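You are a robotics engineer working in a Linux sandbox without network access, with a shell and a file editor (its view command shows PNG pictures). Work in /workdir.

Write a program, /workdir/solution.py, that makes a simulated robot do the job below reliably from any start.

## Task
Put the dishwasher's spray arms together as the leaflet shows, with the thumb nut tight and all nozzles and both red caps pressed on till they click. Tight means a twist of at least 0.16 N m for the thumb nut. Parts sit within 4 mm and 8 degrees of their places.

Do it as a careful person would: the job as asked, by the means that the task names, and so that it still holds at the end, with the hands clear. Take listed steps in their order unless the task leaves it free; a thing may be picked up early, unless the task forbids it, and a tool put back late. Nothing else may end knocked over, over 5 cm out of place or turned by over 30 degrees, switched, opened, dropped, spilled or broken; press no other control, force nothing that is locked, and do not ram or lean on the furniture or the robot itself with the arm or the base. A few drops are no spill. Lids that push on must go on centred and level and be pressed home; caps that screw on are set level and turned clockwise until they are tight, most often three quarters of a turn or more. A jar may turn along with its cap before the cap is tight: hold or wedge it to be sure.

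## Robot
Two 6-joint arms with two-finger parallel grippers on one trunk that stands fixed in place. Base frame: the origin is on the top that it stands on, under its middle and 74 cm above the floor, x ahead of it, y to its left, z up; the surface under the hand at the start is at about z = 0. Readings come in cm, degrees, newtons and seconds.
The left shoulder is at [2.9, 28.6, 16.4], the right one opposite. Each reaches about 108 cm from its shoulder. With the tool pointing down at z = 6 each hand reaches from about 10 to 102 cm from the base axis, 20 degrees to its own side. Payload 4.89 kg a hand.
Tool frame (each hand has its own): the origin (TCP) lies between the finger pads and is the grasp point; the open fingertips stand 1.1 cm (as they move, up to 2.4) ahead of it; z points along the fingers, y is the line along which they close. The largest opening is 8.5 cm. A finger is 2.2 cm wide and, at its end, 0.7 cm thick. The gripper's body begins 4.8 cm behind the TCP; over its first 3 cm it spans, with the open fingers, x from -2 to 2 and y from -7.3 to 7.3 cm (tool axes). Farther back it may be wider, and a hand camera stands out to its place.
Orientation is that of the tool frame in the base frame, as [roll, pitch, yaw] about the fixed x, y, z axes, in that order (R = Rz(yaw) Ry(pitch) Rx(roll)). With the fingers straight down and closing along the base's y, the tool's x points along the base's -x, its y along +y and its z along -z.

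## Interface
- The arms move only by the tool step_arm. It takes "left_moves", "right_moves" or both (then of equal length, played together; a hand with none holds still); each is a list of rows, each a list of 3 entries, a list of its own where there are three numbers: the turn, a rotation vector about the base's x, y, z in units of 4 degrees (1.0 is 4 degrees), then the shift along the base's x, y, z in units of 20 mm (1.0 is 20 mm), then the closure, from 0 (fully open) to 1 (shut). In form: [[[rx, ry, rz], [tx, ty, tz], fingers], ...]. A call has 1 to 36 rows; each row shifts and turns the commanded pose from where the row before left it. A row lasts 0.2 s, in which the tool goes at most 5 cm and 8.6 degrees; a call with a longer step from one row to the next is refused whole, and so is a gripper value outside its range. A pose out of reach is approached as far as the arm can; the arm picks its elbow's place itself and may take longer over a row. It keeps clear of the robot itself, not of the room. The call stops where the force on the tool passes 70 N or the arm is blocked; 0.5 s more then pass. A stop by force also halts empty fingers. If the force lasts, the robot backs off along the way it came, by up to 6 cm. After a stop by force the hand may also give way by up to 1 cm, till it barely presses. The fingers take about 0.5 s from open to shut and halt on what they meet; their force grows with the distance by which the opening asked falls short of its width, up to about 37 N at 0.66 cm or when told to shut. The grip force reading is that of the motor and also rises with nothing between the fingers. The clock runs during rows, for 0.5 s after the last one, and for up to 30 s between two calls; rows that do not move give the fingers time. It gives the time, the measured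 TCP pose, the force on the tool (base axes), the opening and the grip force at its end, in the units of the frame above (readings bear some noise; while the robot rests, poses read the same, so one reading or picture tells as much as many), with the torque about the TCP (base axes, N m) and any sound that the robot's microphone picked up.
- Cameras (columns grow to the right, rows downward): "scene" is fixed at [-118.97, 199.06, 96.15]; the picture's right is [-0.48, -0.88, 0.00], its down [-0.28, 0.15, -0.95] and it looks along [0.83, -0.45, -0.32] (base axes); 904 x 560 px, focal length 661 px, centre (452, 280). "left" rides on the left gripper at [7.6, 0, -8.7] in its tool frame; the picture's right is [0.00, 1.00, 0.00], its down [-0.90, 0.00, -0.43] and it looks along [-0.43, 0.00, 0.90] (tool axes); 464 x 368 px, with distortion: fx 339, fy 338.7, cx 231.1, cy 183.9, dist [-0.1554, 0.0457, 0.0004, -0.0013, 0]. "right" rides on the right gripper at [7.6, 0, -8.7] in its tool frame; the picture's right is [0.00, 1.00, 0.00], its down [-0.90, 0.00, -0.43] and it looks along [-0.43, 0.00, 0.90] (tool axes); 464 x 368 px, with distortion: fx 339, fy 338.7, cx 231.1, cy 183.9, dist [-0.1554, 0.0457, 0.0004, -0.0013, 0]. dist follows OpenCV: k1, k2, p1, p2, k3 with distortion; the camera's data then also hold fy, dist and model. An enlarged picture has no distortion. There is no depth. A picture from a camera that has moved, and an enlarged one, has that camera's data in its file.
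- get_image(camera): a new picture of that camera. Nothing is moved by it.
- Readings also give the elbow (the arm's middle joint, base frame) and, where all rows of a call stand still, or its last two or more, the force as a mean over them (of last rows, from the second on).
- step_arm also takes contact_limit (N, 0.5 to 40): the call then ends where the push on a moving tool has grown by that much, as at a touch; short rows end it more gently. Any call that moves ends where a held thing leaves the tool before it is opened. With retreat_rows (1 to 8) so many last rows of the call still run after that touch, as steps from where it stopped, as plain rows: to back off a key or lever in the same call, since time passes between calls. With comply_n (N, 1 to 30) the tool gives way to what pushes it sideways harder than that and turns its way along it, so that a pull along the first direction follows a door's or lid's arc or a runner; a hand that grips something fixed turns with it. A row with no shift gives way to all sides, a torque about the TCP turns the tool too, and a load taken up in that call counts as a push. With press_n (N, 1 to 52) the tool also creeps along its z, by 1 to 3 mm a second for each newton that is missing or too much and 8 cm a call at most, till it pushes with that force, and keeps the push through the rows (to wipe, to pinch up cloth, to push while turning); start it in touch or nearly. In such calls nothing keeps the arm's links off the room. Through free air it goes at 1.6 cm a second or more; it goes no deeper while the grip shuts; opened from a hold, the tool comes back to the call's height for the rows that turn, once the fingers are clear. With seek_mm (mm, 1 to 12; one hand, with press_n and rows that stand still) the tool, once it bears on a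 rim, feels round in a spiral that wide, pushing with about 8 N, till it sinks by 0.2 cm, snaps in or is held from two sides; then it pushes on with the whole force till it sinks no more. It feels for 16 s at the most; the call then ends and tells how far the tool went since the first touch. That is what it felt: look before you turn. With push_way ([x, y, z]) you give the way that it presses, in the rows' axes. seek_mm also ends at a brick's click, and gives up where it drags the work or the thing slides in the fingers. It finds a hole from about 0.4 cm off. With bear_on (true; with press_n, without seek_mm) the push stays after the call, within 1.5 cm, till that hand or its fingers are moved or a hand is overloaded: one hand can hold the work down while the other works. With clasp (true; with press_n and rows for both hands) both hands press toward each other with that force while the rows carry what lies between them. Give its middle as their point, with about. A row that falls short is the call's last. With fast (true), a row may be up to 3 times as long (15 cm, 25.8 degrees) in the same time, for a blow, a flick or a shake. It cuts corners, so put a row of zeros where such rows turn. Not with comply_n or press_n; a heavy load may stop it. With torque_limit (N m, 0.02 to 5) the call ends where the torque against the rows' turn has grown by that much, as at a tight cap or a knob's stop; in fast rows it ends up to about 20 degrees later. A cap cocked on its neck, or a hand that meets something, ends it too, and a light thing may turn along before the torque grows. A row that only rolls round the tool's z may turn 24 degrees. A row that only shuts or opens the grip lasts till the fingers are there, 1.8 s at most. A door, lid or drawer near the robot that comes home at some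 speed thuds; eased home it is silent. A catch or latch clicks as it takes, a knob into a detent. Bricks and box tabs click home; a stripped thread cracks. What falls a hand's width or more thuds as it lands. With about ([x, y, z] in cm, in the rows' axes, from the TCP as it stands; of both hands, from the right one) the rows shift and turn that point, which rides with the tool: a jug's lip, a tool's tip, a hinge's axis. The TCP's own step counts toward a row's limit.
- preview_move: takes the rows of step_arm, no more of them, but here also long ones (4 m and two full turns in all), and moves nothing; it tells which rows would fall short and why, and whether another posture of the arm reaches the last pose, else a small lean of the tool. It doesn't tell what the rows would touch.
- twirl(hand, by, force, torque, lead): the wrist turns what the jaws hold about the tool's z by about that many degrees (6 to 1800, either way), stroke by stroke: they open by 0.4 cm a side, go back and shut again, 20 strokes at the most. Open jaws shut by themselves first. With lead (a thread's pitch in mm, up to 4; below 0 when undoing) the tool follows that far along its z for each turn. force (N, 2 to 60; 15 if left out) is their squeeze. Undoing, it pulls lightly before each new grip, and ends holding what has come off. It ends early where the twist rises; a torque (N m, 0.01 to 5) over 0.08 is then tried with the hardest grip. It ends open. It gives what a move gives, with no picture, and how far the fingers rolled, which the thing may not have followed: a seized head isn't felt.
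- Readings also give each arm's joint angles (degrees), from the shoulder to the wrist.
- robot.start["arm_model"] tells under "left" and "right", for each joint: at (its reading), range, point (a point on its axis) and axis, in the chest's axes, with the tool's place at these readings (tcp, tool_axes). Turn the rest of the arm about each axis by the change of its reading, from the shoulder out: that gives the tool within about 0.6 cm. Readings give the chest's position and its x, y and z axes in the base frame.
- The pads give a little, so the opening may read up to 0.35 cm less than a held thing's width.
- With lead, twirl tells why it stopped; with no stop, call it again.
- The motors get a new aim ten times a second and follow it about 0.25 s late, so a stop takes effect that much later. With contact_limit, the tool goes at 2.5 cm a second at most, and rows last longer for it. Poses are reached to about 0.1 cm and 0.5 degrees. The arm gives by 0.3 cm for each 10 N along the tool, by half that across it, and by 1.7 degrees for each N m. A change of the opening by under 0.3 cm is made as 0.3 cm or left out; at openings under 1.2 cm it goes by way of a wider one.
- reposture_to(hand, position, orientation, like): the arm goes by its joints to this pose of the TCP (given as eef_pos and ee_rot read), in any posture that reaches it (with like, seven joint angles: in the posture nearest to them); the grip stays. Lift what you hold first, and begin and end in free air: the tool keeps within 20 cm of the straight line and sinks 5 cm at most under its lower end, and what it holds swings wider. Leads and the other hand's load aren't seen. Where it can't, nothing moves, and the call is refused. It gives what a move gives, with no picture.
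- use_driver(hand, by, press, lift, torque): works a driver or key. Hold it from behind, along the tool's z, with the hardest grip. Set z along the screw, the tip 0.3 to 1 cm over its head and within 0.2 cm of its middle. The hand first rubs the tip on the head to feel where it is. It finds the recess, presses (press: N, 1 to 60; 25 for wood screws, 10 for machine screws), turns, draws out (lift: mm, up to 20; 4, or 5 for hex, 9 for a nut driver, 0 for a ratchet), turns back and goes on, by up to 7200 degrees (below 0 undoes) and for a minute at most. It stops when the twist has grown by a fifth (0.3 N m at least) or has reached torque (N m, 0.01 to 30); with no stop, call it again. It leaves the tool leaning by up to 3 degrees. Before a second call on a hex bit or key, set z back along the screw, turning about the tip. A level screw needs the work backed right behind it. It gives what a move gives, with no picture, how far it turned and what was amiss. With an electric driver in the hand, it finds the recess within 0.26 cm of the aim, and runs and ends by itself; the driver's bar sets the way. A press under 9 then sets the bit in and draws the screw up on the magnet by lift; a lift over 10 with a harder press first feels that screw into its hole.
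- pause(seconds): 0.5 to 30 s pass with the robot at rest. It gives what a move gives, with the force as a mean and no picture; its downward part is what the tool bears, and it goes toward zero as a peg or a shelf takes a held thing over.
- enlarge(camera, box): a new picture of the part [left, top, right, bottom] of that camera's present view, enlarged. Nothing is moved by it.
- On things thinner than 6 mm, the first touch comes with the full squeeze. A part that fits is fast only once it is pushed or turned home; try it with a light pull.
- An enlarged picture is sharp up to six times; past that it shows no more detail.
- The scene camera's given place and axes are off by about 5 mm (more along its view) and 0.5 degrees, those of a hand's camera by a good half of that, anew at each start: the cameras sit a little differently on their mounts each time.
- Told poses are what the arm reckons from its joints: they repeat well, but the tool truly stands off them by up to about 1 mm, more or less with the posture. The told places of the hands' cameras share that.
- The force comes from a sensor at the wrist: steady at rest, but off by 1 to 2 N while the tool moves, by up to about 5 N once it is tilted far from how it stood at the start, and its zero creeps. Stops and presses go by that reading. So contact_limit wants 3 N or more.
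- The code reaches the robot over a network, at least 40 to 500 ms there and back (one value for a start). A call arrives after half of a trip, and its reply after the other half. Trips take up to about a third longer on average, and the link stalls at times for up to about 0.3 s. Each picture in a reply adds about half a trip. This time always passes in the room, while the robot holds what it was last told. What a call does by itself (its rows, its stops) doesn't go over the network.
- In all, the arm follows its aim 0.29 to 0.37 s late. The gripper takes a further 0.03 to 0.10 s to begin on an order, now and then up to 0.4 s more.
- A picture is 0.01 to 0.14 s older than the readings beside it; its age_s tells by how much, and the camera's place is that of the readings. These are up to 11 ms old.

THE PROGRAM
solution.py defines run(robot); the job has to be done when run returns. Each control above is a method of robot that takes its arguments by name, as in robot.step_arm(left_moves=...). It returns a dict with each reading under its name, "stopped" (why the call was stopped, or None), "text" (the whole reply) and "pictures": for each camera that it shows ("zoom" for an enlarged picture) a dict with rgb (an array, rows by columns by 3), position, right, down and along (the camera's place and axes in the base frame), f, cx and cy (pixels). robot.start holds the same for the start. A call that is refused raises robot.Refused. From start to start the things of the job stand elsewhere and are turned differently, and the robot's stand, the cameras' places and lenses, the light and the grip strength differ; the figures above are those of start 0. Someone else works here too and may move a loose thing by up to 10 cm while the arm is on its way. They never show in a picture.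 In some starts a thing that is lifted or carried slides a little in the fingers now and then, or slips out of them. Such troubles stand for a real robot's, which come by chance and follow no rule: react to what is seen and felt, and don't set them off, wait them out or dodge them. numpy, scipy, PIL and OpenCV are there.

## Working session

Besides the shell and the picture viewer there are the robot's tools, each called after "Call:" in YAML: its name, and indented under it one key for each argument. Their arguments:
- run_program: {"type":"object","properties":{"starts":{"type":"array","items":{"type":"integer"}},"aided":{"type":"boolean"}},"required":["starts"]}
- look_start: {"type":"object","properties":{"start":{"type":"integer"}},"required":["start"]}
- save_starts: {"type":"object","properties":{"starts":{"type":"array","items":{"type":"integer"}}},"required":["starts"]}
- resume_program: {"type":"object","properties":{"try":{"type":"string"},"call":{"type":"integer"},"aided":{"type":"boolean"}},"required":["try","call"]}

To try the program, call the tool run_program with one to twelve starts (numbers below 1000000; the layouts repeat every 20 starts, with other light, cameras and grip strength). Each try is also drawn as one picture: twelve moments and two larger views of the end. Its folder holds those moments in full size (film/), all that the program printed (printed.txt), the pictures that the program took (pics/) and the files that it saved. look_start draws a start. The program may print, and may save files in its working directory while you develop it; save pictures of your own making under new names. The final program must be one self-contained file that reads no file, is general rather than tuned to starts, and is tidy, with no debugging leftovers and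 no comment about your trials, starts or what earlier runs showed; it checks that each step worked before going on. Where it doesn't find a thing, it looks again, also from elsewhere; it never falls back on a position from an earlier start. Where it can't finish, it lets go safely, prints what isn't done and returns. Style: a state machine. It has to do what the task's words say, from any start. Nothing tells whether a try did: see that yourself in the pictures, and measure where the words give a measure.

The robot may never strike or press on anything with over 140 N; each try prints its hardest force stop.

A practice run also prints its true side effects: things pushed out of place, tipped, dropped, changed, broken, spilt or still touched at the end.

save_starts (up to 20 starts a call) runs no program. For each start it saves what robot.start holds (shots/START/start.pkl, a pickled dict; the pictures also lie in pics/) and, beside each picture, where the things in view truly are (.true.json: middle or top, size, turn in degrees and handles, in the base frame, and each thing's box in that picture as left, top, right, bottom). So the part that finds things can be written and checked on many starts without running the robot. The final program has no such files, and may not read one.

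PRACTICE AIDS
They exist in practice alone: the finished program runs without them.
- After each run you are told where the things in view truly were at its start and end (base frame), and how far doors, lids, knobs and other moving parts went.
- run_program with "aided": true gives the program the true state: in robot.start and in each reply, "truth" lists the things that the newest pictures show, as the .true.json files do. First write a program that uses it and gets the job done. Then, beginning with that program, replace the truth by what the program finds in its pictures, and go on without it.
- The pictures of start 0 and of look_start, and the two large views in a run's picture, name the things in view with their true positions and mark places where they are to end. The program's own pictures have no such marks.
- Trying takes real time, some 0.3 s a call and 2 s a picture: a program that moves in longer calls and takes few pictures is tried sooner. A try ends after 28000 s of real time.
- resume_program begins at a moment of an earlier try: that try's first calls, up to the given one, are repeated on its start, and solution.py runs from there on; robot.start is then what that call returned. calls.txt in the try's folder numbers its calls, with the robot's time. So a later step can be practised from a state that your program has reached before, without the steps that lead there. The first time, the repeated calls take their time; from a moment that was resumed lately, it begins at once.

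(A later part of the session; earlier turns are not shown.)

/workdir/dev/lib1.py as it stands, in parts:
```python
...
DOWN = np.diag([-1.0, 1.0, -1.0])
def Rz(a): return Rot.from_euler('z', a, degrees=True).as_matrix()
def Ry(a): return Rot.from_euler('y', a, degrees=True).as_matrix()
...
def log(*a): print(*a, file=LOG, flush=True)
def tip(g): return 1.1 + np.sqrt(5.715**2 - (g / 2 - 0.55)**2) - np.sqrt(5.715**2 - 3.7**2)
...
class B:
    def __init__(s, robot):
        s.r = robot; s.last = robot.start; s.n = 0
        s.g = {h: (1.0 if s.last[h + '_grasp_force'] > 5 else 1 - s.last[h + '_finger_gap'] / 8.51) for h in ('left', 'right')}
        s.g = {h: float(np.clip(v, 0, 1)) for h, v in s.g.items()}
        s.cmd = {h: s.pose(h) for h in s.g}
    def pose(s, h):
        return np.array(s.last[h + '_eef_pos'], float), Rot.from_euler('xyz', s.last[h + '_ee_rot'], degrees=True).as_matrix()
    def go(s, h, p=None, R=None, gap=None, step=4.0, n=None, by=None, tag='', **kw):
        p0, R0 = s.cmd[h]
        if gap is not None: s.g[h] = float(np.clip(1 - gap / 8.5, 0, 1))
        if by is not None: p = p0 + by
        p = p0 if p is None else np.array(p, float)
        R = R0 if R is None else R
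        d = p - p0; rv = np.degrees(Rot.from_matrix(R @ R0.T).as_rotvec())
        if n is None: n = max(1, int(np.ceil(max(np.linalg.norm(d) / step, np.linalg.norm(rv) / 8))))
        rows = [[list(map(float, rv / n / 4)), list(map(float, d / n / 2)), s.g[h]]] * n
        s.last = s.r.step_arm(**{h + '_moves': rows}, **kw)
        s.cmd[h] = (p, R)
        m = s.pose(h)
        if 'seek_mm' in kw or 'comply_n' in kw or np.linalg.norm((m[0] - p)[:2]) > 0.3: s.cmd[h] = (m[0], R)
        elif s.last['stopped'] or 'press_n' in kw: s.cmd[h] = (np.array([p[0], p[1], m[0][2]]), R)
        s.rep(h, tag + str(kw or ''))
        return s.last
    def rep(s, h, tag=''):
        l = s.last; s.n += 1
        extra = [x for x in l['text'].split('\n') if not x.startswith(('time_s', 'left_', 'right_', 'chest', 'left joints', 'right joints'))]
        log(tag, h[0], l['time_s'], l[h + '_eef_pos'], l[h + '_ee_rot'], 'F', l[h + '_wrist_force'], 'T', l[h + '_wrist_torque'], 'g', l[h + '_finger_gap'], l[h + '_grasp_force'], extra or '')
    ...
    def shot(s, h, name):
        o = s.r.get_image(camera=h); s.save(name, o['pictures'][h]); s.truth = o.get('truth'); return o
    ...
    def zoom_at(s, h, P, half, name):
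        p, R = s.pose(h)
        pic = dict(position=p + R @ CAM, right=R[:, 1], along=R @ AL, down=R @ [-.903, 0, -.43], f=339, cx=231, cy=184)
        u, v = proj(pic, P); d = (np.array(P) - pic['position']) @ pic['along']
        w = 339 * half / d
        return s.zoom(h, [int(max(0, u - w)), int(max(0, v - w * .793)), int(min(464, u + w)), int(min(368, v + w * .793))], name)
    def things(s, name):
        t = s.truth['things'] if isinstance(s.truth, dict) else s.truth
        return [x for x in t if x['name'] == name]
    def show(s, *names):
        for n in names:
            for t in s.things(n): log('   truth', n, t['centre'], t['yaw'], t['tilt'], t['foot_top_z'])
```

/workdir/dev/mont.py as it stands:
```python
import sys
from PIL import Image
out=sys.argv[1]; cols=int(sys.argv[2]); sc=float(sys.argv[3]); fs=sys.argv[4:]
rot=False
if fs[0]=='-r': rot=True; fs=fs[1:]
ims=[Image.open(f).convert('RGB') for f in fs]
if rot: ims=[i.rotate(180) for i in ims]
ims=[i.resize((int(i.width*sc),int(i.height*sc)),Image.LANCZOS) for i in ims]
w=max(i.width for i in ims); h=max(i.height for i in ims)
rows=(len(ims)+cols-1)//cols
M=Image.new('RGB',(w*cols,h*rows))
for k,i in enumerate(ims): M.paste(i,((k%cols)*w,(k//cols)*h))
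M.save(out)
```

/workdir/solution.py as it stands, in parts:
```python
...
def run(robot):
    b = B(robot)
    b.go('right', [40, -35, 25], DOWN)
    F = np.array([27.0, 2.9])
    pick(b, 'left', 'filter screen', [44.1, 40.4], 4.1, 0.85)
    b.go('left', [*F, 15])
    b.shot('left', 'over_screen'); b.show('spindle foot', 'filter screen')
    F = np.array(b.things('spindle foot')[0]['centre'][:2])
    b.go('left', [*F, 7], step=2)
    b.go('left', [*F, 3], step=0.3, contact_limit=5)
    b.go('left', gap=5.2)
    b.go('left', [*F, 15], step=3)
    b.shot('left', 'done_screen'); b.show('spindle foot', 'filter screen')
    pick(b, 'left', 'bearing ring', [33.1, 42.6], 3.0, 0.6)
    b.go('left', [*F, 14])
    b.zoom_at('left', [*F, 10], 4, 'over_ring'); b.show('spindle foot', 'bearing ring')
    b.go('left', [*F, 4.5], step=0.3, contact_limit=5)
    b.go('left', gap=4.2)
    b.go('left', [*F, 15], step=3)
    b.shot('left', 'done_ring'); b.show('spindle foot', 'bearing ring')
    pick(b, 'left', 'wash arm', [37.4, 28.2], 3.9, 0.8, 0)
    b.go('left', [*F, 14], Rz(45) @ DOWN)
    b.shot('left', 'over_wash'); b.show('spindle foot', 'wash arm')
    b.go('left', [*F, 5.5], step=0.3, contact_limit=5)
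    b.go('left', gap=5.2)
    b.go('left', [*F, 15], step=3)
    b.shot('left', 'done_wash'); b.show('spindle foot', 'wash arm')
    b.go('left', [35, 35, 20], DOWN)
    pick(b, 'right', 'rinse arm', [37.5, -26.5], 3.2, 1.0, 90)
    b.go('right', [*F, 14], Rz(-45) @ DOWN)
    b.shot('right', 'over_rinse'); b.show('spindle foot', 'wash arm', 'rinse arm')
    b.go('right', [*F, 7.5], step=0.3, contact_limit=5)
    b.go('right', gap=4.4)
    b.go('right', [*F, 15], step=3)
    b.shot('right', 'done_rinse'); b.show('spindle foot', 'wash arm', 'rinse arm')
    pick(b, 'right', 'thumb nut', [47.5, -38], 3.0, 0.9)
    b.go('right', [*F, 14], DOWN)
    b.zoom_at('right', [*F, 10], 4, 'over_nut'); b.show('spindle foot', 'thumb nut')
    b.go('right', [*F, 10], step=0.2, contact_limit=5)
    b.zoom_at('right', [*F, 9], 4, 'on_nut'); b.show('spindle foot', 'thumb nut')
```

```bash
cd /workdir; D=runs/007_start0; grep -A1 -E "grip (filter|thumb)" $D/log.txt | cut -c1-420; grep -B2 -m1 "contact_limit" $D/log.txt | cut -c1-500;  python3 dev/mont.py /tmp/m.png 4 0.9 $D/{held_filt,held_bear,over_ring,held_wash,over_wash,over_rinse,done_rinse,held_thum}.png
```

```text
grip filter screen l 9.7 [44.11, 40.37, 3.06] [180.0, 0.0, 180.0] F [0.7, 0.6, 0.4] T [0.0, 0.1, -0.02] g 4.08 36.6 
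 l 11.0 [44.05, 40.34, 13.41] [179.9, 0.2, 180.0] F [-0.1, 0.1, 0.0] T [-0.03, -0.01, 0.0] g 0.0 29.8 ['stopped in row 4 (left hand): the held thing left the tool; the commanded pose is now the measured one']
--
grip thumb nut r 90.8 [47.5, -37.93, 3.29] [-179.9, 0.0, 180.0] F [0.0, 0.8, 0.8] T [-0.08, 0.01, 0.0] g 2.88 37.1 ['stops so far: 1, the hardest at 134 N']
 r 92.2 [47.55, -37.97, 12.8] [-179.9, 0.1, 180.0] F [0.2, 0.2, -0.6] T [-0.01, 0.04, -0.01] g 0.0 29.5 ['stops so far: 1, the hardest at 134 N', 'stopped in row 4 (right hand): the held thing left the tool; the commanded pose is now the measured one']
   truth filter screen [44.2, 40.3, 1.1] -91.0 0 [0.4, 1.8]
 l 17.1 [27.06, 2.82, 11.48] [179.8, 0.1, 180.0] F [-1.8, 1.2, 3.3] T [0.03, 0.02, 0.03] g 0.0 30.3 ['stops so far: 1, the hardest at 134 N', 'stopped in row 4 (left hand): the force on the tool passed its limit at 134 N (the readings are from after the stop); the commanded pose is now the measured one']
{'contact_limit': 5} l 18.1 [27.06, 2.83, 11.48] [179.9, 0.1, 180.0] F [-0.1, -0.1, 1.4] T [-0.01, 0.0, 0.01] g 0.0 29.5 ['stops so far: 1, the hardest at 134 N', "stopped in row 2 (left hand): the force on the tool changed by as much as was asked; the commanded pose now lies on the row's line, as far along as the tool got"]
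```

View /tmp/m.png

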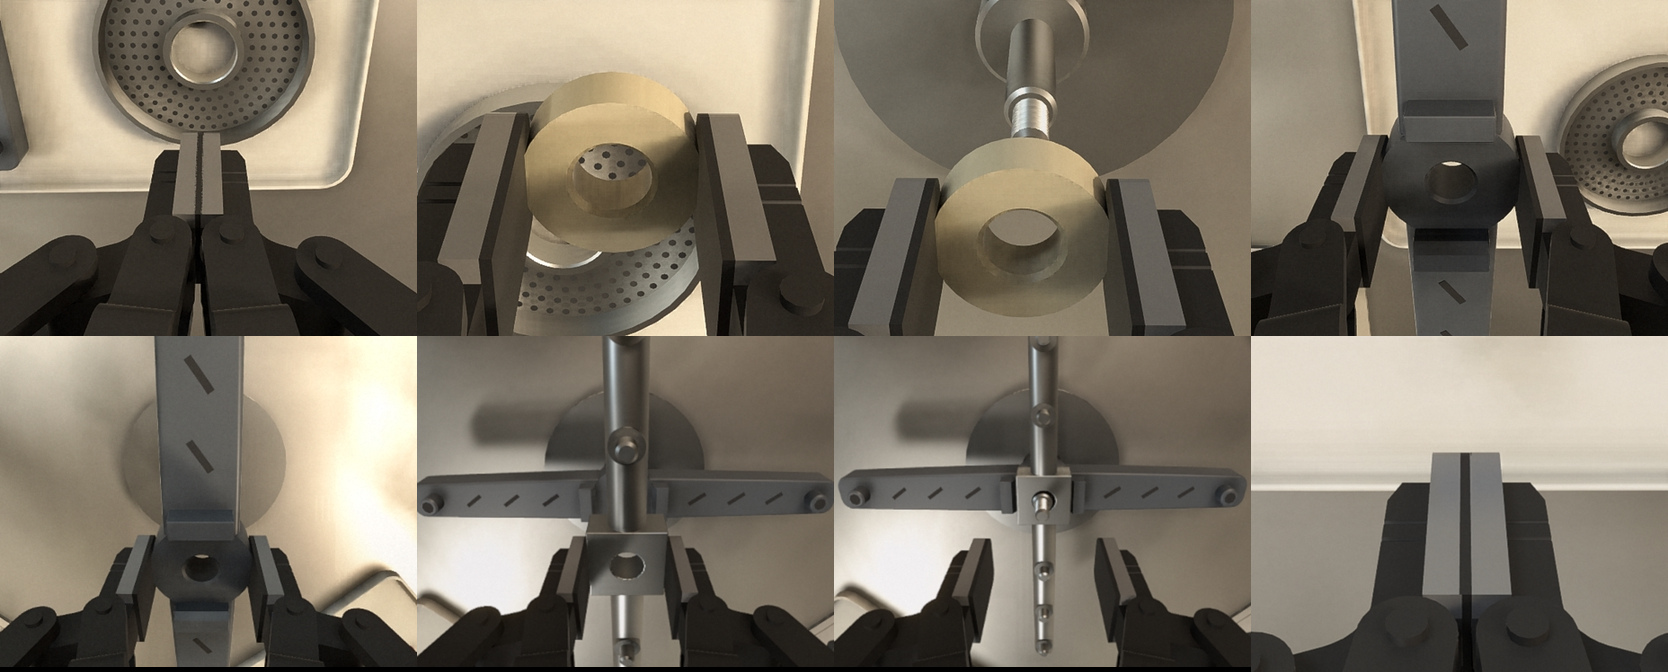

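```bash
cd /workdir; sed -i "s/'left joints', 'right joints'))\]/'left joints', 'right joints', 'stops so far'))]\n        extra = [x.replace('the force on the tool changed by as much as was asked; the commanded pose now lies on the row\\\\'s line, as far along as the tool got', 'touch') for x in extra]/" dev/lib1.py; cat > dev/pick1.py <<'EOF'
def pick(b, h, name, near, width, ztip, dyaw=None, up=12):
    for k in range(4):
        b.go(h, [near[0], near[1], 14], DOWN, gap=width + 1.5)
        b.go(h, [near[0], near[1], 8.5])
        b.shot(h, 'pick_' + name[:4] + str(b.n))
        t = min(b.things(name), key=lambda t: np.hypot(*(np.array(t['centre'][:2]) - near)))
        log('   truth pick', t)
        near = t['centre'][:2]
        R = DOWN if dyaw is None else Rz((t['yaw'] + dyaw + 90) % 180 - 90) @ DOWN
        b.go(h, [*t['centre'][:2], 7], R)
        b.go(h, [*t['centre'][:2], ztip + tip(width)], step=0.5, contact_limit=8)
        b.go(h, gap=0, tag='grip ' + name)
        b.go(h, by=[0, 0, up], step=2, tag='lift')
        if b.last[h + '_finger_gap'] > width - 0.5: return True
    raise SystemExit
EOF
cat dev/lib1.py dev/pick1.py > solution.py; cat >> solution.py <<'EOF'
def run(robot):
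    b = B(robot)
    b.go('right', [40, -35, 25], DOWN)
    F = np.array([27.0, 2.9])
    def over(h, R=None):
        b.go(h, [*F, 14], R, tag='over')
        assert b.last[h + '_finger_gap'] > 1
    pick(b, 'left', 'filter screen', [44.1, 40.4], 4.1, 0.85)
    over('left')
    b.shot('left', 'over_screen'); b.show('spindle foot', 'filter screen')
    b.go('left', [*F, 3], step=0.4, contact_limit=12)
    b.shot('left', 'low_screen'); b.show('spindle foot', 'filter screen')
    b.go('left', gap=5.2)
    b.go('left', [*F, 15], step=3)
    b.shot('left', 'done_screen'); b.show('spindle foot', 'filter screen')
    pick(b, 'left', 'bearing ring', [33.1, 42.6], 3.0, 0.6)
    over('left')
    b.go('left', [*F, 4.5], step=0.4, contact_limit=12, comply_n=2)
    b.go('left', gap=4.2)
    b.go('left', [*F, 15], step=3)
    pick(b, 'left', 'wash arm', [37.4, 28.2], 3.9, 0.8, 0)
    over('left', Rz(45) @ DOWN)
    b.go('left', [*F, 5.5], step=0.4, contact_limit=12)
    b.go('left', gap=5.2)
    b.go('left', [*F, 15], step=3)
    b.go('left', [35, 35, 20], DOWN)
    pick(b, 'right', 'rinse arm', [37.5, -26.5], 3.2, 1.0, 90)
    over('right', Rz(-45) @ DOWN)
    b.go('right', [*F, 7.5], step=0.4, contact_limit=12)
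    b.go('right', gap=4.4)
    b.go('right', [*F, 15], step=3)
    b.shot('right', 'done_rinse'); b.show('spindle foot', 'wash arm', 'rinse arm')
    pick(b, 'right', 'thumb nut', [47.5, -38], 3.0, 0.9)
    over('right', DOWN)
    b.zoom_at('right', [*F, 10], 4, 'over_nut'); b.show('spindle foot', 'thumb nut')
    b.go('right', [*F, 10], step=0.2, contact_limit=6)
    b.zoom_at('right', [*F, 9], 4, 'on_nut'); b.show('spindle foot', 'thumb nut')
    for i in range(3):
        b.last = robot.twirl(hand='right', by=1800, force=20, torque=0.2, lead=1.25); b.rep('right', 'twirl')
        b.zoom_at('right', [*F, 9], 4, 'tw%d' % i); b.show('spindle foot', 'thumb nut', 'wash arm')
EOF
```

```text
(no output)
```

Call:
run_program:
  starts: [0]
  aided: true

```text
start 0: the program ran to its end; ended at 275 s after 74 calls; force stops 0; side effects: none; picture: runs/008_start0/film.png
truly, at the start (base frame, cm): filter screen middle [44.1, 40.4, 1.1], turned -89.0 degrees; bearing ring middle [33.1, 42.6, 0.9], turned -89.0 degrees; wash arm middle [37.4, 28.2, 1.7], turned 1.0 degrees; rinse arm middle [37.5, -26.5, 1.7], turned -90.0 degrees; thumb nut middle [47.5, -38.0, 1.2], turned 0.0 degrees; flushing cap middle [26.1, 43.0, 1.1], turned 1.0 degrees; flushing cap middle [26.2, 36.0, 1.1], turned 1.0 degrees; wash arm leaflet middle [64.5, 0.0, 13.3], turned -90.0 degrees; right wash arm tray middle [37.5, -34.5, 0.7], turned -90.0 degrees; left wash arm tray middle [37.2, 35.7, 0.7], turned -89.0 degrees
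truly, at the end (base frame, cm): spindle foot middle [26.9, 2.7, 4.6], turned -152.0 degrees; filter screen middle [26.9, 2.7, 1.9], turned -92.0 degrees; wash arm middle [26.9, 2.8, 5.3], turned 44.0 degrees; rinse arm middle [26.9, 2.9, 7.1], turned -136.0 degrees; thumb nut middle [26.9, 2.7, 8.3], turned 6.0 degrees; flushing cap middle [26.1, 43.0, 1.1], turned 1.0 degrees; flushing cap middle [26.2, 36.0, 1.1], turned 1.0 degrees; left wash arm tray middle [37.2, 35.7, 0.7], turned -89.0 degrees; wash arm leaflet middle [64.5, 0.0, 13.3], turned -90.0 degrees; left sauce pump tray middle [29.7, -14.1, -23.9], turned -90.0 degrees; right wash arm tray middle [37.5, -34.5, 0.7], turned -90.0 degrees
```

```bash
cd /workdir; D=$(ls -d runs/* | tail -1); echo $D; grep -E "truth|lift|over|contact_limit': (12|6)|twirl" $D/log.txt | grep -v "spindle foot .27.0, 2.9, 4.6. -150"| cut -c1-420; tail -2 $D/calls.txt
```

```text
runs/008_start0
   truth pick {'name': 'filter screen', 'centre': [44.1, 40.4, 1.1], 'size': [11.0, 11.0, 1.4], 'yaw': -89.0, 'tilt': 0, 'foot_top_z': [0.4, 1.8]}
lift l 12.7 [44.06, 40.35, 15.04] [-180.0, 0.0, 180.0] F [-0.2, 0.1, -0.7] T [-0.01, -0.03, -0.01] g 4.08 36.5 
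over l 15.7 [27.02, 2.83, 13.94] [-180.0, 0.0, 180.0] F [0.2, 0.7, -1.3] T [-0.11, 0.02, 0.0] g 4.08 36.8 
   truth filter screen [27.0, 2.8, 11.9] -89.0 0 [11.2, 12.6]
{'contact_limit': 12} l 22.1 [27.07, 2.81, 4.28] [-180.0, 0.0, 180.0] F [-0.1, 0.4, 0.9] T [-0.08, 0.01, -0.02] g 4.08 36.9 ['stopped in row 27 (left hand): touch']
   truth filter screen [27.1, 2.8, 2.3] -89.0 0 [1.6, 3.0]
   truth filter screen [27.1, 2.8, 1.9] -89.0 0 [1.2, 2.6]
   truth pick {'name': 'bearing ring', 'centre': [33.1, 42.6, 0.9], 'size': [2.9, 2.9, 1.0], 'yaw': -89.0, 'tilt': 0, 'foot_top_z': [0.4, 1.4]}
lift l 36.7 [33.07, 42.56, 14.99] [180.0, 0.0, -180.0] F [0.1, -0.3, 0.0] T [0.04, 0.01, 0.0] g 2.91 36.5 
over l 39.7 [27.0, 2.87, 13.95] [180.0, 0.0, -180.0] F [-0.3, 0.7, -0.2] T [-0.11, -0.03, -0.02] g 2.91 37.3 
{'contact_limit': 12, 'comply_n': 2} l 44.9 [27.05, 2.84, 5.59] [179.3, -0.2, -180.0] F [0.3, 0.7, -0.1] T [-0.11, 0.05, 0.01] g 2.91 36.4 ['stopped in row 23 (left hand): touch']
   truth pick {'name': 'wash arm', 'centre': [37.4, 28.2, 1.7], 'size': [28.0, 3.9, 2.6], 'yaw': 1.0, 'tilt': 0, 'foot_top_z': [0.4, 3.1]}
lift l 57.9 [37.36, 28.18, 15.09] [179.3, 0.0, -179.0] F [-0.1, 0.2, 0.6] T [0.0, -0.02, -0.01] g 1.15 3.2 ['heard: thud', 'stopped in row 6 (left hand): the held thing left the tool; the commanded pose is now the measured one']
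   truth pick {'name': 'wash arm', 'centre': [37.4, 28.4, 1.7], 'size': [28.0, 3.9, 2.6], 'yaw': 1.0, 'tilt': 0, 'foot_top_z': [0.4, 3.1]}
lift l 67.0 [37.31, 28.38, 15.1] [179.3, 0.1, -179.2] F [0.2, 0.0, -1.2] T [0.0, 0.02, 0.0] g 3.87 37.1 
over l 69.1 [26.88, 2.88, 13.98] [179.2, 0.0, -135.1] F [0.6, 0.4, -0.8] T [-0.05, 0.1, 0.0] g 3.87 36.2 
{'contact_limit': 12} l 74.1 [27.02, 2.82, 6.65] [179.3, 0.0, -135.2] F [-0.2, -0.8, 1.2] T [0.05, -0.07, 0.0] g 3.87 37.2 ['stopped in row 22 (left hand): touch']
   truth pick {'name': 'rinse arm', 'centre': [37.5, -26.5, 1.7], 'size': [3.2, 28.2, 2.5], 'yaw': -90.0, 'tilt': 0, 'foot_top_z': [0.4, 2.9]}
lift r 88.3 [37.48, -26.55, 15.4] [-180.0, 0.1, -180.0] F [0.0, 0.3, -2.4] T [-0.05, -0.01, -0.01] g 3.2 37.1 
over r 90.7 [26.96, 2.96, 13.98] [-179.9, -0.1, 134.9] F [-0.3, 0.3, -2.3] T [-0.03, -0.05, 0.0] g 3.2 36.5 
{'contact_limit': 12} r 94.4 [27.07, 2.93, 8.94] [-179.9, -0.1, 134.9] F [-0.1, 0.2, -1.9] T [-0.05, -0.01, 0.02] g 3.2 36.9 ['stopped in row 16 (right hand): touch']
   truth wash arm [27.0, 2.9, 5.3] 45.0 0 [4.0, 6.7]
   truth rinse arm [27.0, 3.0, 7.1] -135.0 0 [5.8, 8.3]
   truth pick {'name': 'thumb nut', 'centre': [47.5, -38.0, 1.2], 'size': [2.9, 2.9, 1.5], 'yaw': 0.0, 'tilt': 0, 'foot_top_z': [0.4, 1.9]}
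lift r 108.0 [47.56, -37.97, 15.24] [-179.9, 0.0, -179.8] F [0.0, 0.3, -1.4] T [-0.05, 0.0, -0.02] g 2.88 37.1 
over r 111.2 [27.02, 2.87, 13.9] [-179.9, 0.0, -179.8] F [0.3, 0.1, -0.9] T [-0.01, 0.02, 0.0] g 2.88 36.8 
   truth thumb nut [26.9, 2.9, 11.8] 0.0 0 [11.0, 12.5]
{'contact_limit': 6} r 115.4 [27.1, 2.87, 11.14] [-179.9, 0.1, -179.8] F [0.4, 0.3, 0.6] T [-0.08, -0.04, 0.02] g 2.88 36.4 ['stopped in row 17 (right hand): touch']
   truth thumb nut [27.0, 2.9, 9.0] 0.0 0 [8.3, 9.8]
twirl r 177.9 [26.93, 2.82, 10.67] [179.2, 0.1, 80.6] F [0.1, 0.2, 0.0] T [-0.03, 0.01, 0.0] g 4.45 0.1 ['fingers rolled: 1000.0', 'strokes: 7']
   truth spindle foot [27.0, 2.8, 4.6] -150.0 0 [0.0, 9.1]
   truth thumb nut [27.0, 2.8, 8.7] 81.0 0 [7.9, 9.4]
   truth wash arm [27.0, 2.8, 5.3] 45.0 0 [4.0, 6.7]
twirl r 240.6 [26.92, 2.74, 10.31] [-180.0, 0.3, 80.7] F [0.0, 0.4, -0.1] T [-0.06, 0.01, 0.01] g 4.45 0.1 ['fingers rolled: 900.0', 'strokes: 6']
   truth spindle foot [27.0, 2.8, 4.6] -150.0 0 [0.0, 9.1]
   truth thumb nut [27.0, 2.8, 8.4] -99.0 0 [7.6, 9.1]
   truth wash arm [26.9, 2.8, 5.3] 45.0 0 [4.0, 6.7]
twirl r 274.6 [26.87, 2.77, 10.23] [-179.2, -0.4, -113.5] F [-0.1, 0.5, -0.3] T [-0.07, 0.01, 0.0] g 4.45 0.1 ['fingers rolled: 229.0', 'strokes: 4', 'stopped: the twist at the wrist rose to the torque asked for']
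   truth spindle foot [26.9, 2.7, 4.6] -152.0 0 [0.0, 9.1]
   truth thumb nut [26.9, 2.7, 8.3] 6.0 0 [7.5, 9.0]
   truth wash arm [26.9, 2.8, 5.3] 44.0 0 [4.0, 6.7]
73 274.6 s twirl
74 274.7 s enlarge
```

```bash
cd /workdir; cat dev/lib1.py dev/pick1.py > solution.py; cat >> solution.py <<'EOF'
def run(robot):
    b = B(robot)
    F = np.array([26.9, 2.77])
    b.go('right', by=[0, 0, 8])
    b.go('right', [40, -35, 25], DOWN)
    u = np.array([np.cos(np.radians(44.3)), np.sin(np.radians(44.3))]); v = np.array([u[1], -u[0]])
    S = F + 12.2 * u
    pick(b, 'left', 'flushing cap', [26.2, 36], 2.1, 0.7)
    b.go('left', [*S, 12.5], Rz(44) @ DOWN, tag='over')
    assert b.last['left_finger_gap'] > 1
    b.zoom_at('left', [*S, 8.5], 4, 'over_cap'); b.show('spindle foot', 'flushing cap', 'wash arm')
    b.go('left', [*S, 8], step=0.15, contact_limit=4)
    b.zoom_at('left', [*S, 7], 4, 'on_cap'); b.show('spindle foot', 'flushing cap', 'wash arm')
    for f in (5, 8, 12, 16, 20, 25):
        b.go('left', n=5, press_n=f)
        b.zoom_at('left', [*S, 7], 4, 'p%d_cap' % f); b.show('spindle foot', 'flushing cap', 'wash arm')
        if 'click' in b.last['text'] or b.pose('left')[0][2] < 7.9: break
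    b.go('left', gap=3.3)
    b.go('left', by=[0, 0, 5], step=1.5)
    b.zoom_at('left', [*S, 7], 4, 'end_cap'); b.show('spindle foot', 'flushing cap', 'wash arm')
    b.go('left', [35, 35, 20], DOWN)
    S = F + 12.5 * v
    pick(b, 'right', 'rinse nozzle', [39.4, -34], 1.5, 0.7)
    b.go('right', [*S, 14], Rz(-46) @ DOWN, tag='over')
    assert b.last['right_finger_gap'] > 1
    b.zoom_at('right', [*S, 10], 4, 'over_noz'); b.show('spindle foot', 'rinse arm')
    b.go('right', [*S, 9.6], step=0.15, contact_limit=4)
    b.zoom_at('right', [*S, 8.5], 4, 'on_noz'); b.show('spindle foot', 'rinse arm')
    for f in (5, 8, 12, 16, 20, 25):
        b.go('right', n=5, press_n=f)
        b.zoom_at('right', [*S, 8.5], 4, 'p%d_noz' % f); b.show('spindle foot', 'rinse arm'); log([t for t in b.things('rinse nozzle') if t['centre'][2] > 3])
        if 'click' in b.last['text'] or b.pose('right')[0][2] < 9.5: break
    b.go('right', gap=2.6)
    b.go('right', by=[0, 0, 5], step=1.5)
    b.zoom_at('right', [*S, 8.5], 4, 'end_noz'); b.show('spindle foot', 'rinse arm'); log([t for t in b.things('rinse nozzle') if t['centre'][2] > 3])
EOF
```

```text
(no output)
```

Call:
resume_program:
  try: "runs/008_start0"
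  call: 73
  aided: true

```text
start 0: the program ran to its end; ended at 314 s after 30 calls; force stops 0; side effects: none; picture: runs/009_start0/film.png
truly, at the start (base frame, cm): filter screen middle [44.1, 40.4, 1.1], turned -89.0 degrees; bearing ring middle [33.1, 42.6, 0.9], turned -89.0 degrees; wash arm middle [37.4, 28.2, 1.7], turned 1.0 degrees; rinse arm middle [37.5, -26.5, 1.7], turned -90.0 degrees; thumb nut middle [47.5, -38.0, 1.2], turned 0.0 degrees; flushing cap middle [26.1, 43.0, 1.1], turned 1.0 degrees; flushing cap middle [26.2, 36.0, 1.1], turned 1.0 degrees; wash arm leaflet middle [64.5, 0.0, 13.3], turned -90.0 degrees; right wash arm tray middle [37.5, -34.5, 0.7], turned -90.0 degrees; left wash arm tray middle [37.2, 35.7, 0.7], turned -89.0 degrees
truly, at the end (base frame, cm): spindle foot middle [26.9, 2.7, 4.6], turned -152.0 degrees; filter screen middle [26.9, 2.7, 1.9], turned -92.0 degrees; wash arm middle [26.9, 2.8, 5.3], turned 44.0 degrees; rinse nozzle middle [33.2, -34.0, 1.3], turned 0.0 degrees; rinse nozzle middle [33.2, -41.5, 1.3], turned 0.0 degrees; rinse nozzle middle [39.4, -34.0, 1.3], turned 0.0 degrees; rinse nozzle middle [39.4, -41.5, 1.3], turned 0.0 degrees; flushing cap middle [26.1, 43.0, 1.1], turned 1.0 degrees; flushing cap middle [26.2, 36.0, 1.1], turned 1.0 degrees; right wash arm tray middle [37.5, -34.5, 0.7], turned -90.0 degrees; left wash arm tray middle [37.2, 35.7, 0.7], turned -89.0 degrees; red staff t-shirt middle [18.8, -63.7, 4.4], its own corners (two of the hem, then the upper outer ends) [[17.9, -54.3, 0.5], [20.7, -64.7, 0.2], [5.8, -55.6, 1.2], [24.7, -56.7, 0.1]], the middle of its top edge [15.5, -74.8, 0.5], 12% lying open
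```

```bash
cd /workdir; D=$(ls -d runs/* | tail -1); echo $D; grep -E "truth|lift|over|contact_limit': (4)|press|name" $D/log.txt | grep -v "1.1\] 1.0 0" | cut -c1-330; tail -2 $D/calls.txt
```

```text
runs/009_start0
   truth pick {'name': 'flushing cap', 'centre': [26.2, 36.0, 1.1], 'size': [2.1, 2.1, 1.4], 'yaw': 1.0, 'tilt': 0, 'foot_top_z': [0.4, 1.9]}
lift l 286.2 [26.14, 35.99, 23.14] [180.0, -0.1, -179.9] F [0.2, 0.4, 0.1] T [-0.05, 0.02, 0.02] g 0.0 28.3 
   truth pick {'name': 'flushing cap', 'centre': [26.2, 36.0, 1.1], 'size': [2.1, 2.1, 1.4], 'yaw': 1.0, 'tilt': 0, 'foot_top_z': [0.4, 1.9]}
lift l 295.3 [26.16, 35.95, 23.16] [180.0, -0.1, -179.9] F [-0.3, 0.4, 0.2] T [-0.05, -0.03, 0.02] g 0.0 30.2 
   truth pick {'name': 'flushing cap', 'centre': [26.2, 36.0, 1.1], 'size': [2.1, 2.1, 1.4], 'yaw': 1.0, 'tilt': 0, 'foot_top_z': [0.4, 1.9]}
lift l 304.4 [26.13, 35.94, 23.16] [180.0, -0.1, -179.9] F [-0.1, 0.0, 0.3] T [-0.01, -0.04, 0.0] g 0.0 29.9 
   truth pick {'name': 'flushing cap', 'centre': [26.2, 36.0, 1.1], 'size': [2.1, 2.1, 1.4], 'yaw': 1.0, 'tilt': 0, 'foot_top_z': [0.4, 1.9]}
lift l 313.5 [26.17, 35.98, 23.2] [180.0, -0.1, -179.9] F [-0.1, 0.0, 0.2] T [0.01, -0.01, 0.01] g 0.0 29.7 
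102 311.6 s step_arm
103 313.5 s step_arm
```

```bash
cd /workdir; ls runs; D=runs/009_start0; head -14 $D/log.txt | cut -c1-400; grep -E "^ ?[lr] " runs/008_start0/log.txt | sed -n 1,3p | cut -c1-200
```

```text
002_start1
003_start0
004_start0
005_start0
006_start0
007_start0
008_start0
009_start0
 r 275.7 [26.87, 2.8, 18.27] [-179.2, -0.3, -113.5] F [0.0, 0.4, -0.4] T [-0.05, 0.01, -0.02] g 4.45 0.0 
 r 278.6 [40.0, -35.05, 25.02] [179.6, -0.2, 179.9] F [-0.2, 0.9, -0.4] T [-0.14, -0.02, -0.01] g 4.45 0.1 
 l 279.9 [26.19, 36.0, 13.96] [-179.9, 0.1, -179.9] F [0.2, 0.1, 0.3] T [0.0, 0.04, 0.01] g 3.6 0.1 
 l 281.1 [26.16, 36.01, 11.23] [180.0, -0.1, -179.9] F [0.1, 0.5, 0.3] T [-0.07, 0.02, 0.01] g 3.6 0.3 ["left hand out of reach, approached as far as the arm can: row 2 (row 2: the arm would meet the robot's body; short by 2.8 cm and 0.0 degrees)"]
   truth pick {'name': 'flushing cap', 'centre': [26.2, 36.0, 1.1], 'size': [2.1, 2.1, 1.4], 'yaw': 1.0, 'tilt': 0, 'foot_top_z': [0.4, 1.9]}
 l 282.2 [26.16, 36.01, 11.24] [180.0, -0.1, -179.9] F [0.1, 0.6, 0.4] T [-0.09, 0.02, 0.01] g 3.6 0.1 ["left hand out of reach, approached as far as the arm can: row 1 (row 1: the arm would meet the robot's body; short by 1.5 cm and 0.0 degrees)"]
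{'contact_limit': 8} l 283.1 [26.18, 35.99, 11.16] [180.0, -0.1, -179.9] F [0.0, 0.5, 0.5] T [-0.06, -0.01, 0.0] g 3.6 0.1 ["left hand out of reach, approached as far as the arm can: row 1 (row 1: the arm would meet the robot's body; short by 0.4 cm and 0.0 degrees)"]
grip flushing cap l 284.3 [26.18, 35.99, 11.15] [180.0, -0.1, -179.9] F [0.1, 0.3, 0.5] T [-0.05, 0.02, 0.0] g 0.0 28.7 
lift l 286.2 [26.14, 35.99, 23.14] [180.0, -0.1, -179.9] F [0.2, 0.4, 0.1] T [-0.05, 0.02, 0.02] g 0.0 28.3 
 l 287.7 [26.12, 35.97, 21.99] [180.0, -0.1, -179.9] F [0.1, 0.8, 0.1] T [-0.1, 0.01, 0.02] g 3.6 0.1 
 l 288.8 [26.16, 36.0, 16.54] [-179.9, -0.2, -179.9] F [-0.2, 0.3, 0.4] T [-0.03, -0.03, 0.02] g 3.6 0.1 
   truth pick {'name': 'flushing cap', 'centre': [26.2, 36.0, 1.1], 'size': [2.1, 2.1, 1.4], 'yaw': 1.0, 'tilt': 0, 'foot_top_z': [0.4, 1.9]}
 l 290.0 [26.2, 36.0, 15.07] [180.0, -0.1, -179.9] F [0.1, 0.3, 0.5] T [-0.03, 0.01, 0.01] g 3.6 0.0 
{'contact_limit': 8} l 292.3 [26.2, 35.99, 11.18] [180.0, -0.1, -179.9] F [-0.3, 0.2, -0.1] T [-0.02, -0.06, 0.01] g 3.6 0.0 
 r 1.9 [40.0, -35.05, 24.95] [179.9, 0.2, 180.0] F [0.5, 0.2, 0.1] T [-0.03, 0.06, 0.0] g 8.51 0.0 
 l 4.4 [44.06, 40.39, 13.97] [-179.8, 0.0, 180.0] F [0.5, 0.3, 0.2] T [-0.04, 0.07, 0.0] g 5.63 0.0 
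 l 5.5 [44.12, 40.38, 8.42] [-180.0, -0.1, 180.0] F [0.0, -0.3, 0.3] T [0.04, 0.0, 0.01] g 5.63 0.2 
```

```bash
cd /workdir
sed -i "s/elif s.last\['stopped'\] or 'press_n' in kw/elif s.last['stopped'] or 'press_n' in kw or 'out of reach' in s.last['text']/" dev/lib1.py
cat dev/lib1.py dev/pick1.py > solution.py; cat >> solution.py <<'EOF'
def prev(b, h, p, R):
    p0, R0 = b.cmd[h]
    rv = np.degrees(Rot.from_matrix(R @ R0.T).as_rotvec())
    rows = [[list(map(float, rv / 4)), list(map(float, (np.array([p[0], p[1], 20]) - p0) / 2)), 0.6], [[0, 0, 0], [0, 0, (p[2] - 20) / 2], 0.6]]
    return b.r.preview_move(**{h + '_moves': rows})['text']
def run(robot):
    b = B(robot)
    F = np.array([26.9, 2.77])
    b.go('right', by=[0, 0, 8])
    b.go('right', [40, -35, 25], DOWN)
    for p in [(31, 42, 3), (29, 42, 3), (27, 42, 3), (28, 33.8, 3), (27, 30, 3), (22, 29, 3), (22, 22, 3), (15, 15, 9), (10, 5, 9), (10, -10, 9), (15, 0, 9)]:
        log('PREV', p, prev(b, 'left', p, DOWN))
    for a in (10, 20, 30):
        log('PREV', a, prev(b, 'left', (22, 42, 3), Ry(a) @ DOWN))
    b.go('left', [40, 70, 30], DOWN)
    for p in [(22, 29, 3), (22, 36, 3), (21, 43, 3), (22, 52, 3), (18, 45, 3)]:
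        log('PREV R', p, prev(b, 'right', p, DOWN))
    u = np.array([np.cos(np.radians(44.3)), np.sin(np.radians(44.3))]); v = np.array([u[1], -u[0]])
    S = F + 12.2 * u
    h = 'right'
    b.go(h, [30, 20, 20], DOWN)
    pick(b, h, 'flushing cap', [26.2, 36], 2.1, 0.7)
    b.go(h, [*S, 12.5], Rz(44) @ DOWN, tag='over')
    assert b.last[h + '_finger_gap'] > 1
    b.zoom_at(h, [*S, 8.5], 4, 'over_cap'); b.show('spindle foot', 'flushing cap', 'wash arm')
    b.go(h, [*S, 8], step=0.15, contact_limit=4)
    b.zoom_at(h, [*S, 7], 4, 'on_cap'); b.show('spindle foot', 'flushing cap', 'wash arm')
    for f in (5, 8, 12, 16, 20, 25):
        b.go(h, n=5, press_n=f)
        b.zoom_at(h, [*S, 7], 4, 'p%d_cap' % f); b.show('spindle foot', 'flushing cap', 'wash arm')
        if 'click' in b.last['text'] or b.pose(h)[0][2] < 7.7: break
    b.go(h, gap=3.3)
    b.go(h, by=[0, 0, 5], step=1.5)
    b.zoom_at(h, [*S, 7], 4, 'end_cap'); b.show('spindle foot', 'flushing cap', 'wash arm')
    b.go(h, by=[0, 0, 5])
    S = F + 12.5 * v
    pick(b, 'right', 'rinse nozzle', [39.4, -34], 1.5, 0.7)
    b.go('right', [*S, 14], Rz(-46) @ DOWN, tag='over')
    assert b.last['right_finger_gap'] > 1
    b.zoom_at('right', [*S, 10], 4, 'over_noz'); b.show('spindle foot', 'rinse arm')
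    b.go('right', [*S, 9.6], step=0.15, contact_limit=4)
    b.zoom_at('right', [*S, 8.5], 4, 'on_noz'); b.show('spindle foot', 'rinse arm')
    for f in (5, 8, 12, 16, 20, 25):
        b.go('right', n=5, press_n=f)
        b.zoom_at('right', [*S, 8.5], 4, 'p%d_noz' % f); b.show('spindle foot', 'rinse arm'); log([t for t in b.things('rinse nozzle') if t['centre'][2] > 3])
        if 'click' in b.last['text'] or b.pose('right')[0][2] < 9.3: break
    b.go('right', gap=2.6)
    b.go('right', by=[0, 0, 5], step=1.5)
    b.zoom_at('right', [*S, 8.5], 4, 'end_noz'); b.show('spindle foot', 'rinse arm'); log([t for t in b.things('rinse nozzle') if t['centre'][2] > 3])
EOF
```

```text
(no output)
```

Call:
resume_program:
  try: "runs/008_start0"
  call: 73
  aided: true

```text
start 0: the program crashed; ended at 290 s after 28 calls; force stops 0; side effects: none; picture: runs/010_start0/film.png
truly, at the start (base frame, cm): filter screen middle [44.1, 40.4, 1.1], turned -89.0 degrees; bearing ring middle [33.1, 42.6, 0.9], turned -89.0 degrees; wash arm middle [37.4, 28.2, 1.7], turned 1.0 degrees; rinse arm middle [37.5, -26.5, 1.7], turned -90.0 degrees; thumb nut middle [47.5, -38.0, 1.2], turned 0.0 degrees; flushing cap middle [26.1, 43.0, 1.1], turned 1.0 degrees; flushing cap middle [26.2, 36.0, 1.1], turned 1.0 degrees; wash arm leaflet middle [64.5, 0.0, 13.3], turned -90.0 degrees; right wash arm tray middle [37.5, -34.5, 0.7], turned -90.0 degrees; left wash arm tray middle [37.2, 35.7, 0.7], turned -89.0 degrees
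truly, at the end (base frame, cm): spindle foot middle [26.9, 2.7, 4.6], turned -152.0 degrees; filter screen middle [26.9, 2.7, 1.9], turned -92.0 degrees; wash arm middle [26.9, 2.8, 5.3], turned 44.0 degrees; rinse arm middle [26.9, 2.9, 7.1], turned -136.0 degrees; thumb nut middle [26.9, 2.7, 8.3], turned 6.0 degrees; flushing cap middle [26.1, 43.0, 1.1], turned 1.0 degrees; flushing cap middle [26.2, 36.0, 1.1], turned 1.0 degrees; left wash arm tray middle [37.2, 35.7, 0.7], turned -89.0 degrees; wash arm leaflet middle [64.5, 0.0, 13.3], turned -90.0 degrees
Traceback (most recent call last):
  File "solution.py", line 103, in run
    pick(b, h, 'flushing cap', [26.2, 36], 2.1, 0.7)
    ~~~~^^^^^^^^^^^^^^^^^^^^^^^^^^^^^^^^^^^^^^^^^^^^
  File "solution.py", line 77, in pick
    b.go(h, [*t['centre'][:2], ztip + tip(width)], step=0.5, contact_limit=8)
    ~~~~^^^^^^^^^^^^^^^^^^^^^^^^^^^^^^^^^^^^^^^^^^^^^^^^^^^^^^^^^^^^^^^^^^^^^
  File "solution.py", line 35, in go
    s.last = s.r.step_arm(**{h + '_moves': rows}, **kw)
             ~~~~~~~~~~~~^^^^^^^^^^^^^^^^^^^^^^^^^^^^^^
Refused: the rows must be a list of 1 to 36 entries
```

```bash
cd /workdir; D=$(ls -d runs/* | tail -1); echo $D; grep -E "PREV|truth|lift|over|contact_limit': (4)|press|name|reach" $D/log.txt | grep -v "1.1\] 1.0 0" | sed 's/ T \[[^]]*\]//' | cut -c1-300; tail -2 $D/calls.txt
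```

```text
runs/010_start0
PREV (31, 42, 3) every row is in reach
PREV (29, 42, 3) left hand would fall short: row 2 (row 2: the arm would meet the robot's body; short by 2.0 cm and 0.0 degrees; no clear posture reaches the last pose from here; it does with the tool turned by [-15.0, 0.0, 0.0] degrees about the base axes)
PREV (27, 42, 3) left hand would fall short: row 2 (row 2: the arm would meet the robot's body; short by 3.6 cm and 0.0 degrees; no clear posture reaches the last pose from here; it does with the tool turned by [-11.0, 11.0, 0.0] degrees about the base axes)
PREV (28, 33.8, 3) left hand would fall short: row 2 (row 2: the arm would meet the robot's body; short by 1.5 cm and 0.0 degrees; no clear posture reaches the last pose from here; it does with the tool turned by [-11.0, 11.0, 0.0] degrees about the base axes)
PREV (27, 30, 3) left hand would fall short: row 2 (row 2: the arm would meet the robot's body; short by 0.7 cm and 0.0 degrees; no clear posture reaches the last pose from here; it does with the tool turned by [-11.0, 11.0, 0.0] degrees about the base axes)
PREV (22, 29, 3) left hand would fall short: row 2 (row 2: the arm would meet the robot's body; short by 10.2 cm and 0.0 degrees; no clear posture reaches the last pose from here; it does with the tool turned by [0.0, 15.0, 0.0] degrees about the base axes)
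PREV (22, 22, 3) every row is in reach
PREV (15, 15, 9) every row is in reach
PREV (10, 5, 9) every row is in reach
PREV (10, -10, 9) every row is in reach
PREV (15, 0, 9) every row is in reach
PREV 10 left hand would fall short: row 2 (row 2: the arm would meet the robot's body; short by 16.7 cm and 0.0 degrees; no clear posture reaches the last pose from here; it does with the tool turned by [-10.0, 11.0, 2.0] degrees about the base axes)
PREV 20 every row is in reach
PREV 30 every row is in reach
PREV R (22, 29, 3) right hand would fall short: row 1, 2 (row 1: the arm would meet the other arm; short by 7.9 cm and 0.0 degrees; no clear posture reaches the last pose from here)
PREV R (22, 36, 3) right hand would fall short: row 1, 2 (row 1: the arm would meet the other arm; short by 13.8 cm and 0.0 degrees; no clear posture reaches the last pose from here)
PREV R (21, 43, 3) right hand would fall short: row 1, 2 (row 1: the arm would meet the other arm; short by 20.6 cm and 0.0 degrees; no clear posture reaches the last pose from here)
PREV R (22, 52, 3) right hand would fall short: row 1, 2 (row 1: the arm would meet the other arm; short by 26.4 cm and 0.0 degrees; no clear posture reaches the last pose from here)
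PREV R (18, 45, 3) right hand would fall short: row 1, 2 (row 1: the arm would meet the other arm; short by 24.9 cm and 0.0 degrees; no clear posture reaches the last pose from here)
 r 288.2 [28.62, 25.73, 17.93] [-180.0, 0.1, 180.0] F [0.0, 0.6, 0.1] g 3.65 0.0 ['right hand out of reach, approached as far as the arm can: row 2 (row 2: the arm would meet the other arm; short by 0.7 cm and 0.0 degrees)']
 r 289.1 [28.63, 25.73, 17.94] [179.9, 0.0, 180.0] F [0.2, 0.8, 0.1] g 3.65 0.1 ['right hand out of reach, approached as far as the arm can: row 1 (row 1: the arm would meet the other arm; short by 3.5 cm and 0.0 degrees)']
   truth pick {'name': 'flushing cap', 'centre': [26.2, 36.0, 1.1], 'size': [2.1, 2.1, 1.4], 'yaw': 1.0, 'tilt': 0, 'foot_top_z': [0.4, 1.9]}
 r 290.3 [28.63, 25.73, 17.94] [179.9, 0.0, 180.0] F [-0.1, 0.4, -0.6] g 3.65 0.1 ['right hand out of reach, approached as far as the arm can: row 1 (row 1: the arm would meet the other arm; short by 3.8 cm and 0.0 degrees)']
99 289.2 s get_image
100 290.3 s step_arm
```

```bash
cd /workdir
cat > dev/pick1.py <<'EOF'
def pick(b, h, name, near, width, ztip, lean=0, up=12):
    R = Ry(lean) @ DOWN
    for k in range(4):
        b.go(h, [near[0], near[1], 14], R, gap=width + 1.5)
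        b.go(h, [near[0], near[1], 8.5])
        b.shot(h, 'pick_' + name[:4] + str(b.n))
        t = min(b.things(name), key=lambda t: np.hypot(*(np.array(t['centre'][:2]) - near)))
        log('   truth pick', t)
        near = t['centre'][:2]
        G = np.array([*near, ztip + 1.1 * np.sin(np.radians(lean))]) - R[:, 2] * tip(width)
        b.go(h, G + [0, 0, 3], R)
        b.go(h, G, step=0.5, contact_limit=8)
        b.go(h, gap=0, tag='grip ' + name)
        b.go(h, by=[0, 0, up], step=2, tag='lift')
        if b.last[h + '_finger_gap'] > width - 0.5: return R.T @ (np.array([*near, 0.4]) - G)
    raise SystemExit
EOF
cat dev/lib1.py dev/pick1.py > solution.py; cat >> solution.py <<'EOF'
def run(robot):
    b = B(robot)
    F = np.array([26.9, 2.77])
    b.go('right', by=[0, 0, 8])
    b.go('right', [40, -35, 25], DOWN)
    u = np.array([np.cos(np.radians(44.3)), np.sin(np.radians(44.3))]); v = np.array([u[1], -u[0]])
    for h, name, near, w, lean, S, zt, yaw in [('left', 'flushing cap', [26.2, 36], 2.1, 18, F + 12.2 * u, 6.65, 44), ('right', 'rinse nozzle', [39.4, -34], 1.5, 0, F + 12.5 * v, 8.3, -46)]:
        off = pick(b, h, name, near, w, 0.6, lean)
        R = Rz(yaw) @ Ry(lean) @ DOWN
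        P = np.array([*S, zt]) - R @ off
        b.go(h, P + [0, 0, 3.5], R, tag='over')
        assert b.last[h + '_finger_gap'] > 1
        def look(tag):
            b.zoom_at(h, [*S, zt + 0.5], 4, tag + name[:4]); b.show('spindle foot', 'wash arm'); log('    ', [(t['centre'], t['tilt']) for t in b.things(name) if t['centre'][2] > 3])
        look('over')
        b.go(h, P - [0, 0, 1.2], step=0.15, contact_limit=4)
        look('on')
        for f in (5, 8, 12, 16, 20, 25):
            b.go(h, n=5, press_n=f, push_way=[0, 0, -1])
            look('p%d' % f)
            if 'click' in b.last['text'] or b.pose(h)[0][2] < P[2] - 1.8: break
        b.go(h, gap=w + 1.2)
        b.go(h, by=[0, 0, 5], step=1.5)
        look('end')
        b.go(h, [35, 35 if h == 'left' else -35, 20], DOWN)
EOF
```

```text
(no output)
```

Call:
resume_program:
  try: "runs/008_start0"
  call: 73
  aided: true

```text
start 0: the program ran to its end; ended at 346 s after 50 calls; force stops 0; side effects: none; picture: runs/011_start0/film.png
truly, at the start (base frame, cm): filter screen middle [44.1, 40.4, 1.1], turned -89.0 degrees; bearing ring middle [33.1, 42.6, 0.9], turned -89.0 degrees; wash arm middle [37.4, 28.2, 1.7], turned 1.0 degrees; rinse arm middle [37.5, -26.5, 1.7], turned -90.0 degrees; thumb nut middle [47.5, -38.0, 1.2], turned 0.0 degrees; flushing cap middle [26.1, 43.0, 1.1], turned 1.0 degrees; flushing cap middle [26.2, 36.0, 1.1], turned 1.0 degrees; wash arm leaflet middle [64.5, 0.0, 13.3], turned -90.0 degrees; right wash arm tray middle [37.5, -34.5, 0.7], turned -90.0 degrees; left wash arm tray middle [37.2, 35.7, 0.7], turned -89.0 degrees
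truly, at the end (base frame, cm): spindle foot middle [26.8, 2.7, 4.6], turned -151.0 degrees; wash arm middle [26.7, 2.7, 5.3], turned 46.0 degrees; rinse arm middle [26.7, 2.7, 7.1], turned -134.0 degrees; rinse nozzle middle [27.0, -34.0, 1.3], turned 0.0 degrees; rinse nozzle middle [27.0, -41.5, 1.3], turned 0.0 degrees; rinse nozzle middle [33.2, -34.0, 1.3], turned 0.0 degrees; rinse nozzle middle [33.2, -41.5, 1.3], turned 0.0 degrees; rinse nozzle middle [35.6, -6.0, 8.8], turned -46.0 degrees; rinse nozzle middle [39.4, -41.5, 1.3], turned 0.0 degrees; flushing cap middle [26.1, 43.0, 1.1], turned 1.0 degrees; flushing cap middle [35.3, 11.4, 6.5], turned 47.0 degrees; right wash arm tray middle [37.5, -34.5, 0.7], turned -90.0 degrees; left wash arm tray middle [37.2, 35.7, 0.7], turned -89.0 degrees; red staff t-shirt middle [18.8, -63.7, 4.4], its own corners (two of the hem, then the upper outer ends) [[17.9, -54.3, 0.5], [20.7, -64.7, 0.2], [5.8, -55.6, 1.2], [24.7, -56.7, 0.1]], the middle of its top edge [15.5, -74.8, 0.5], 12% lying open; right sauce pump tray middle [29.7, -42.3, -23.9], turned -90.0 degrees
```

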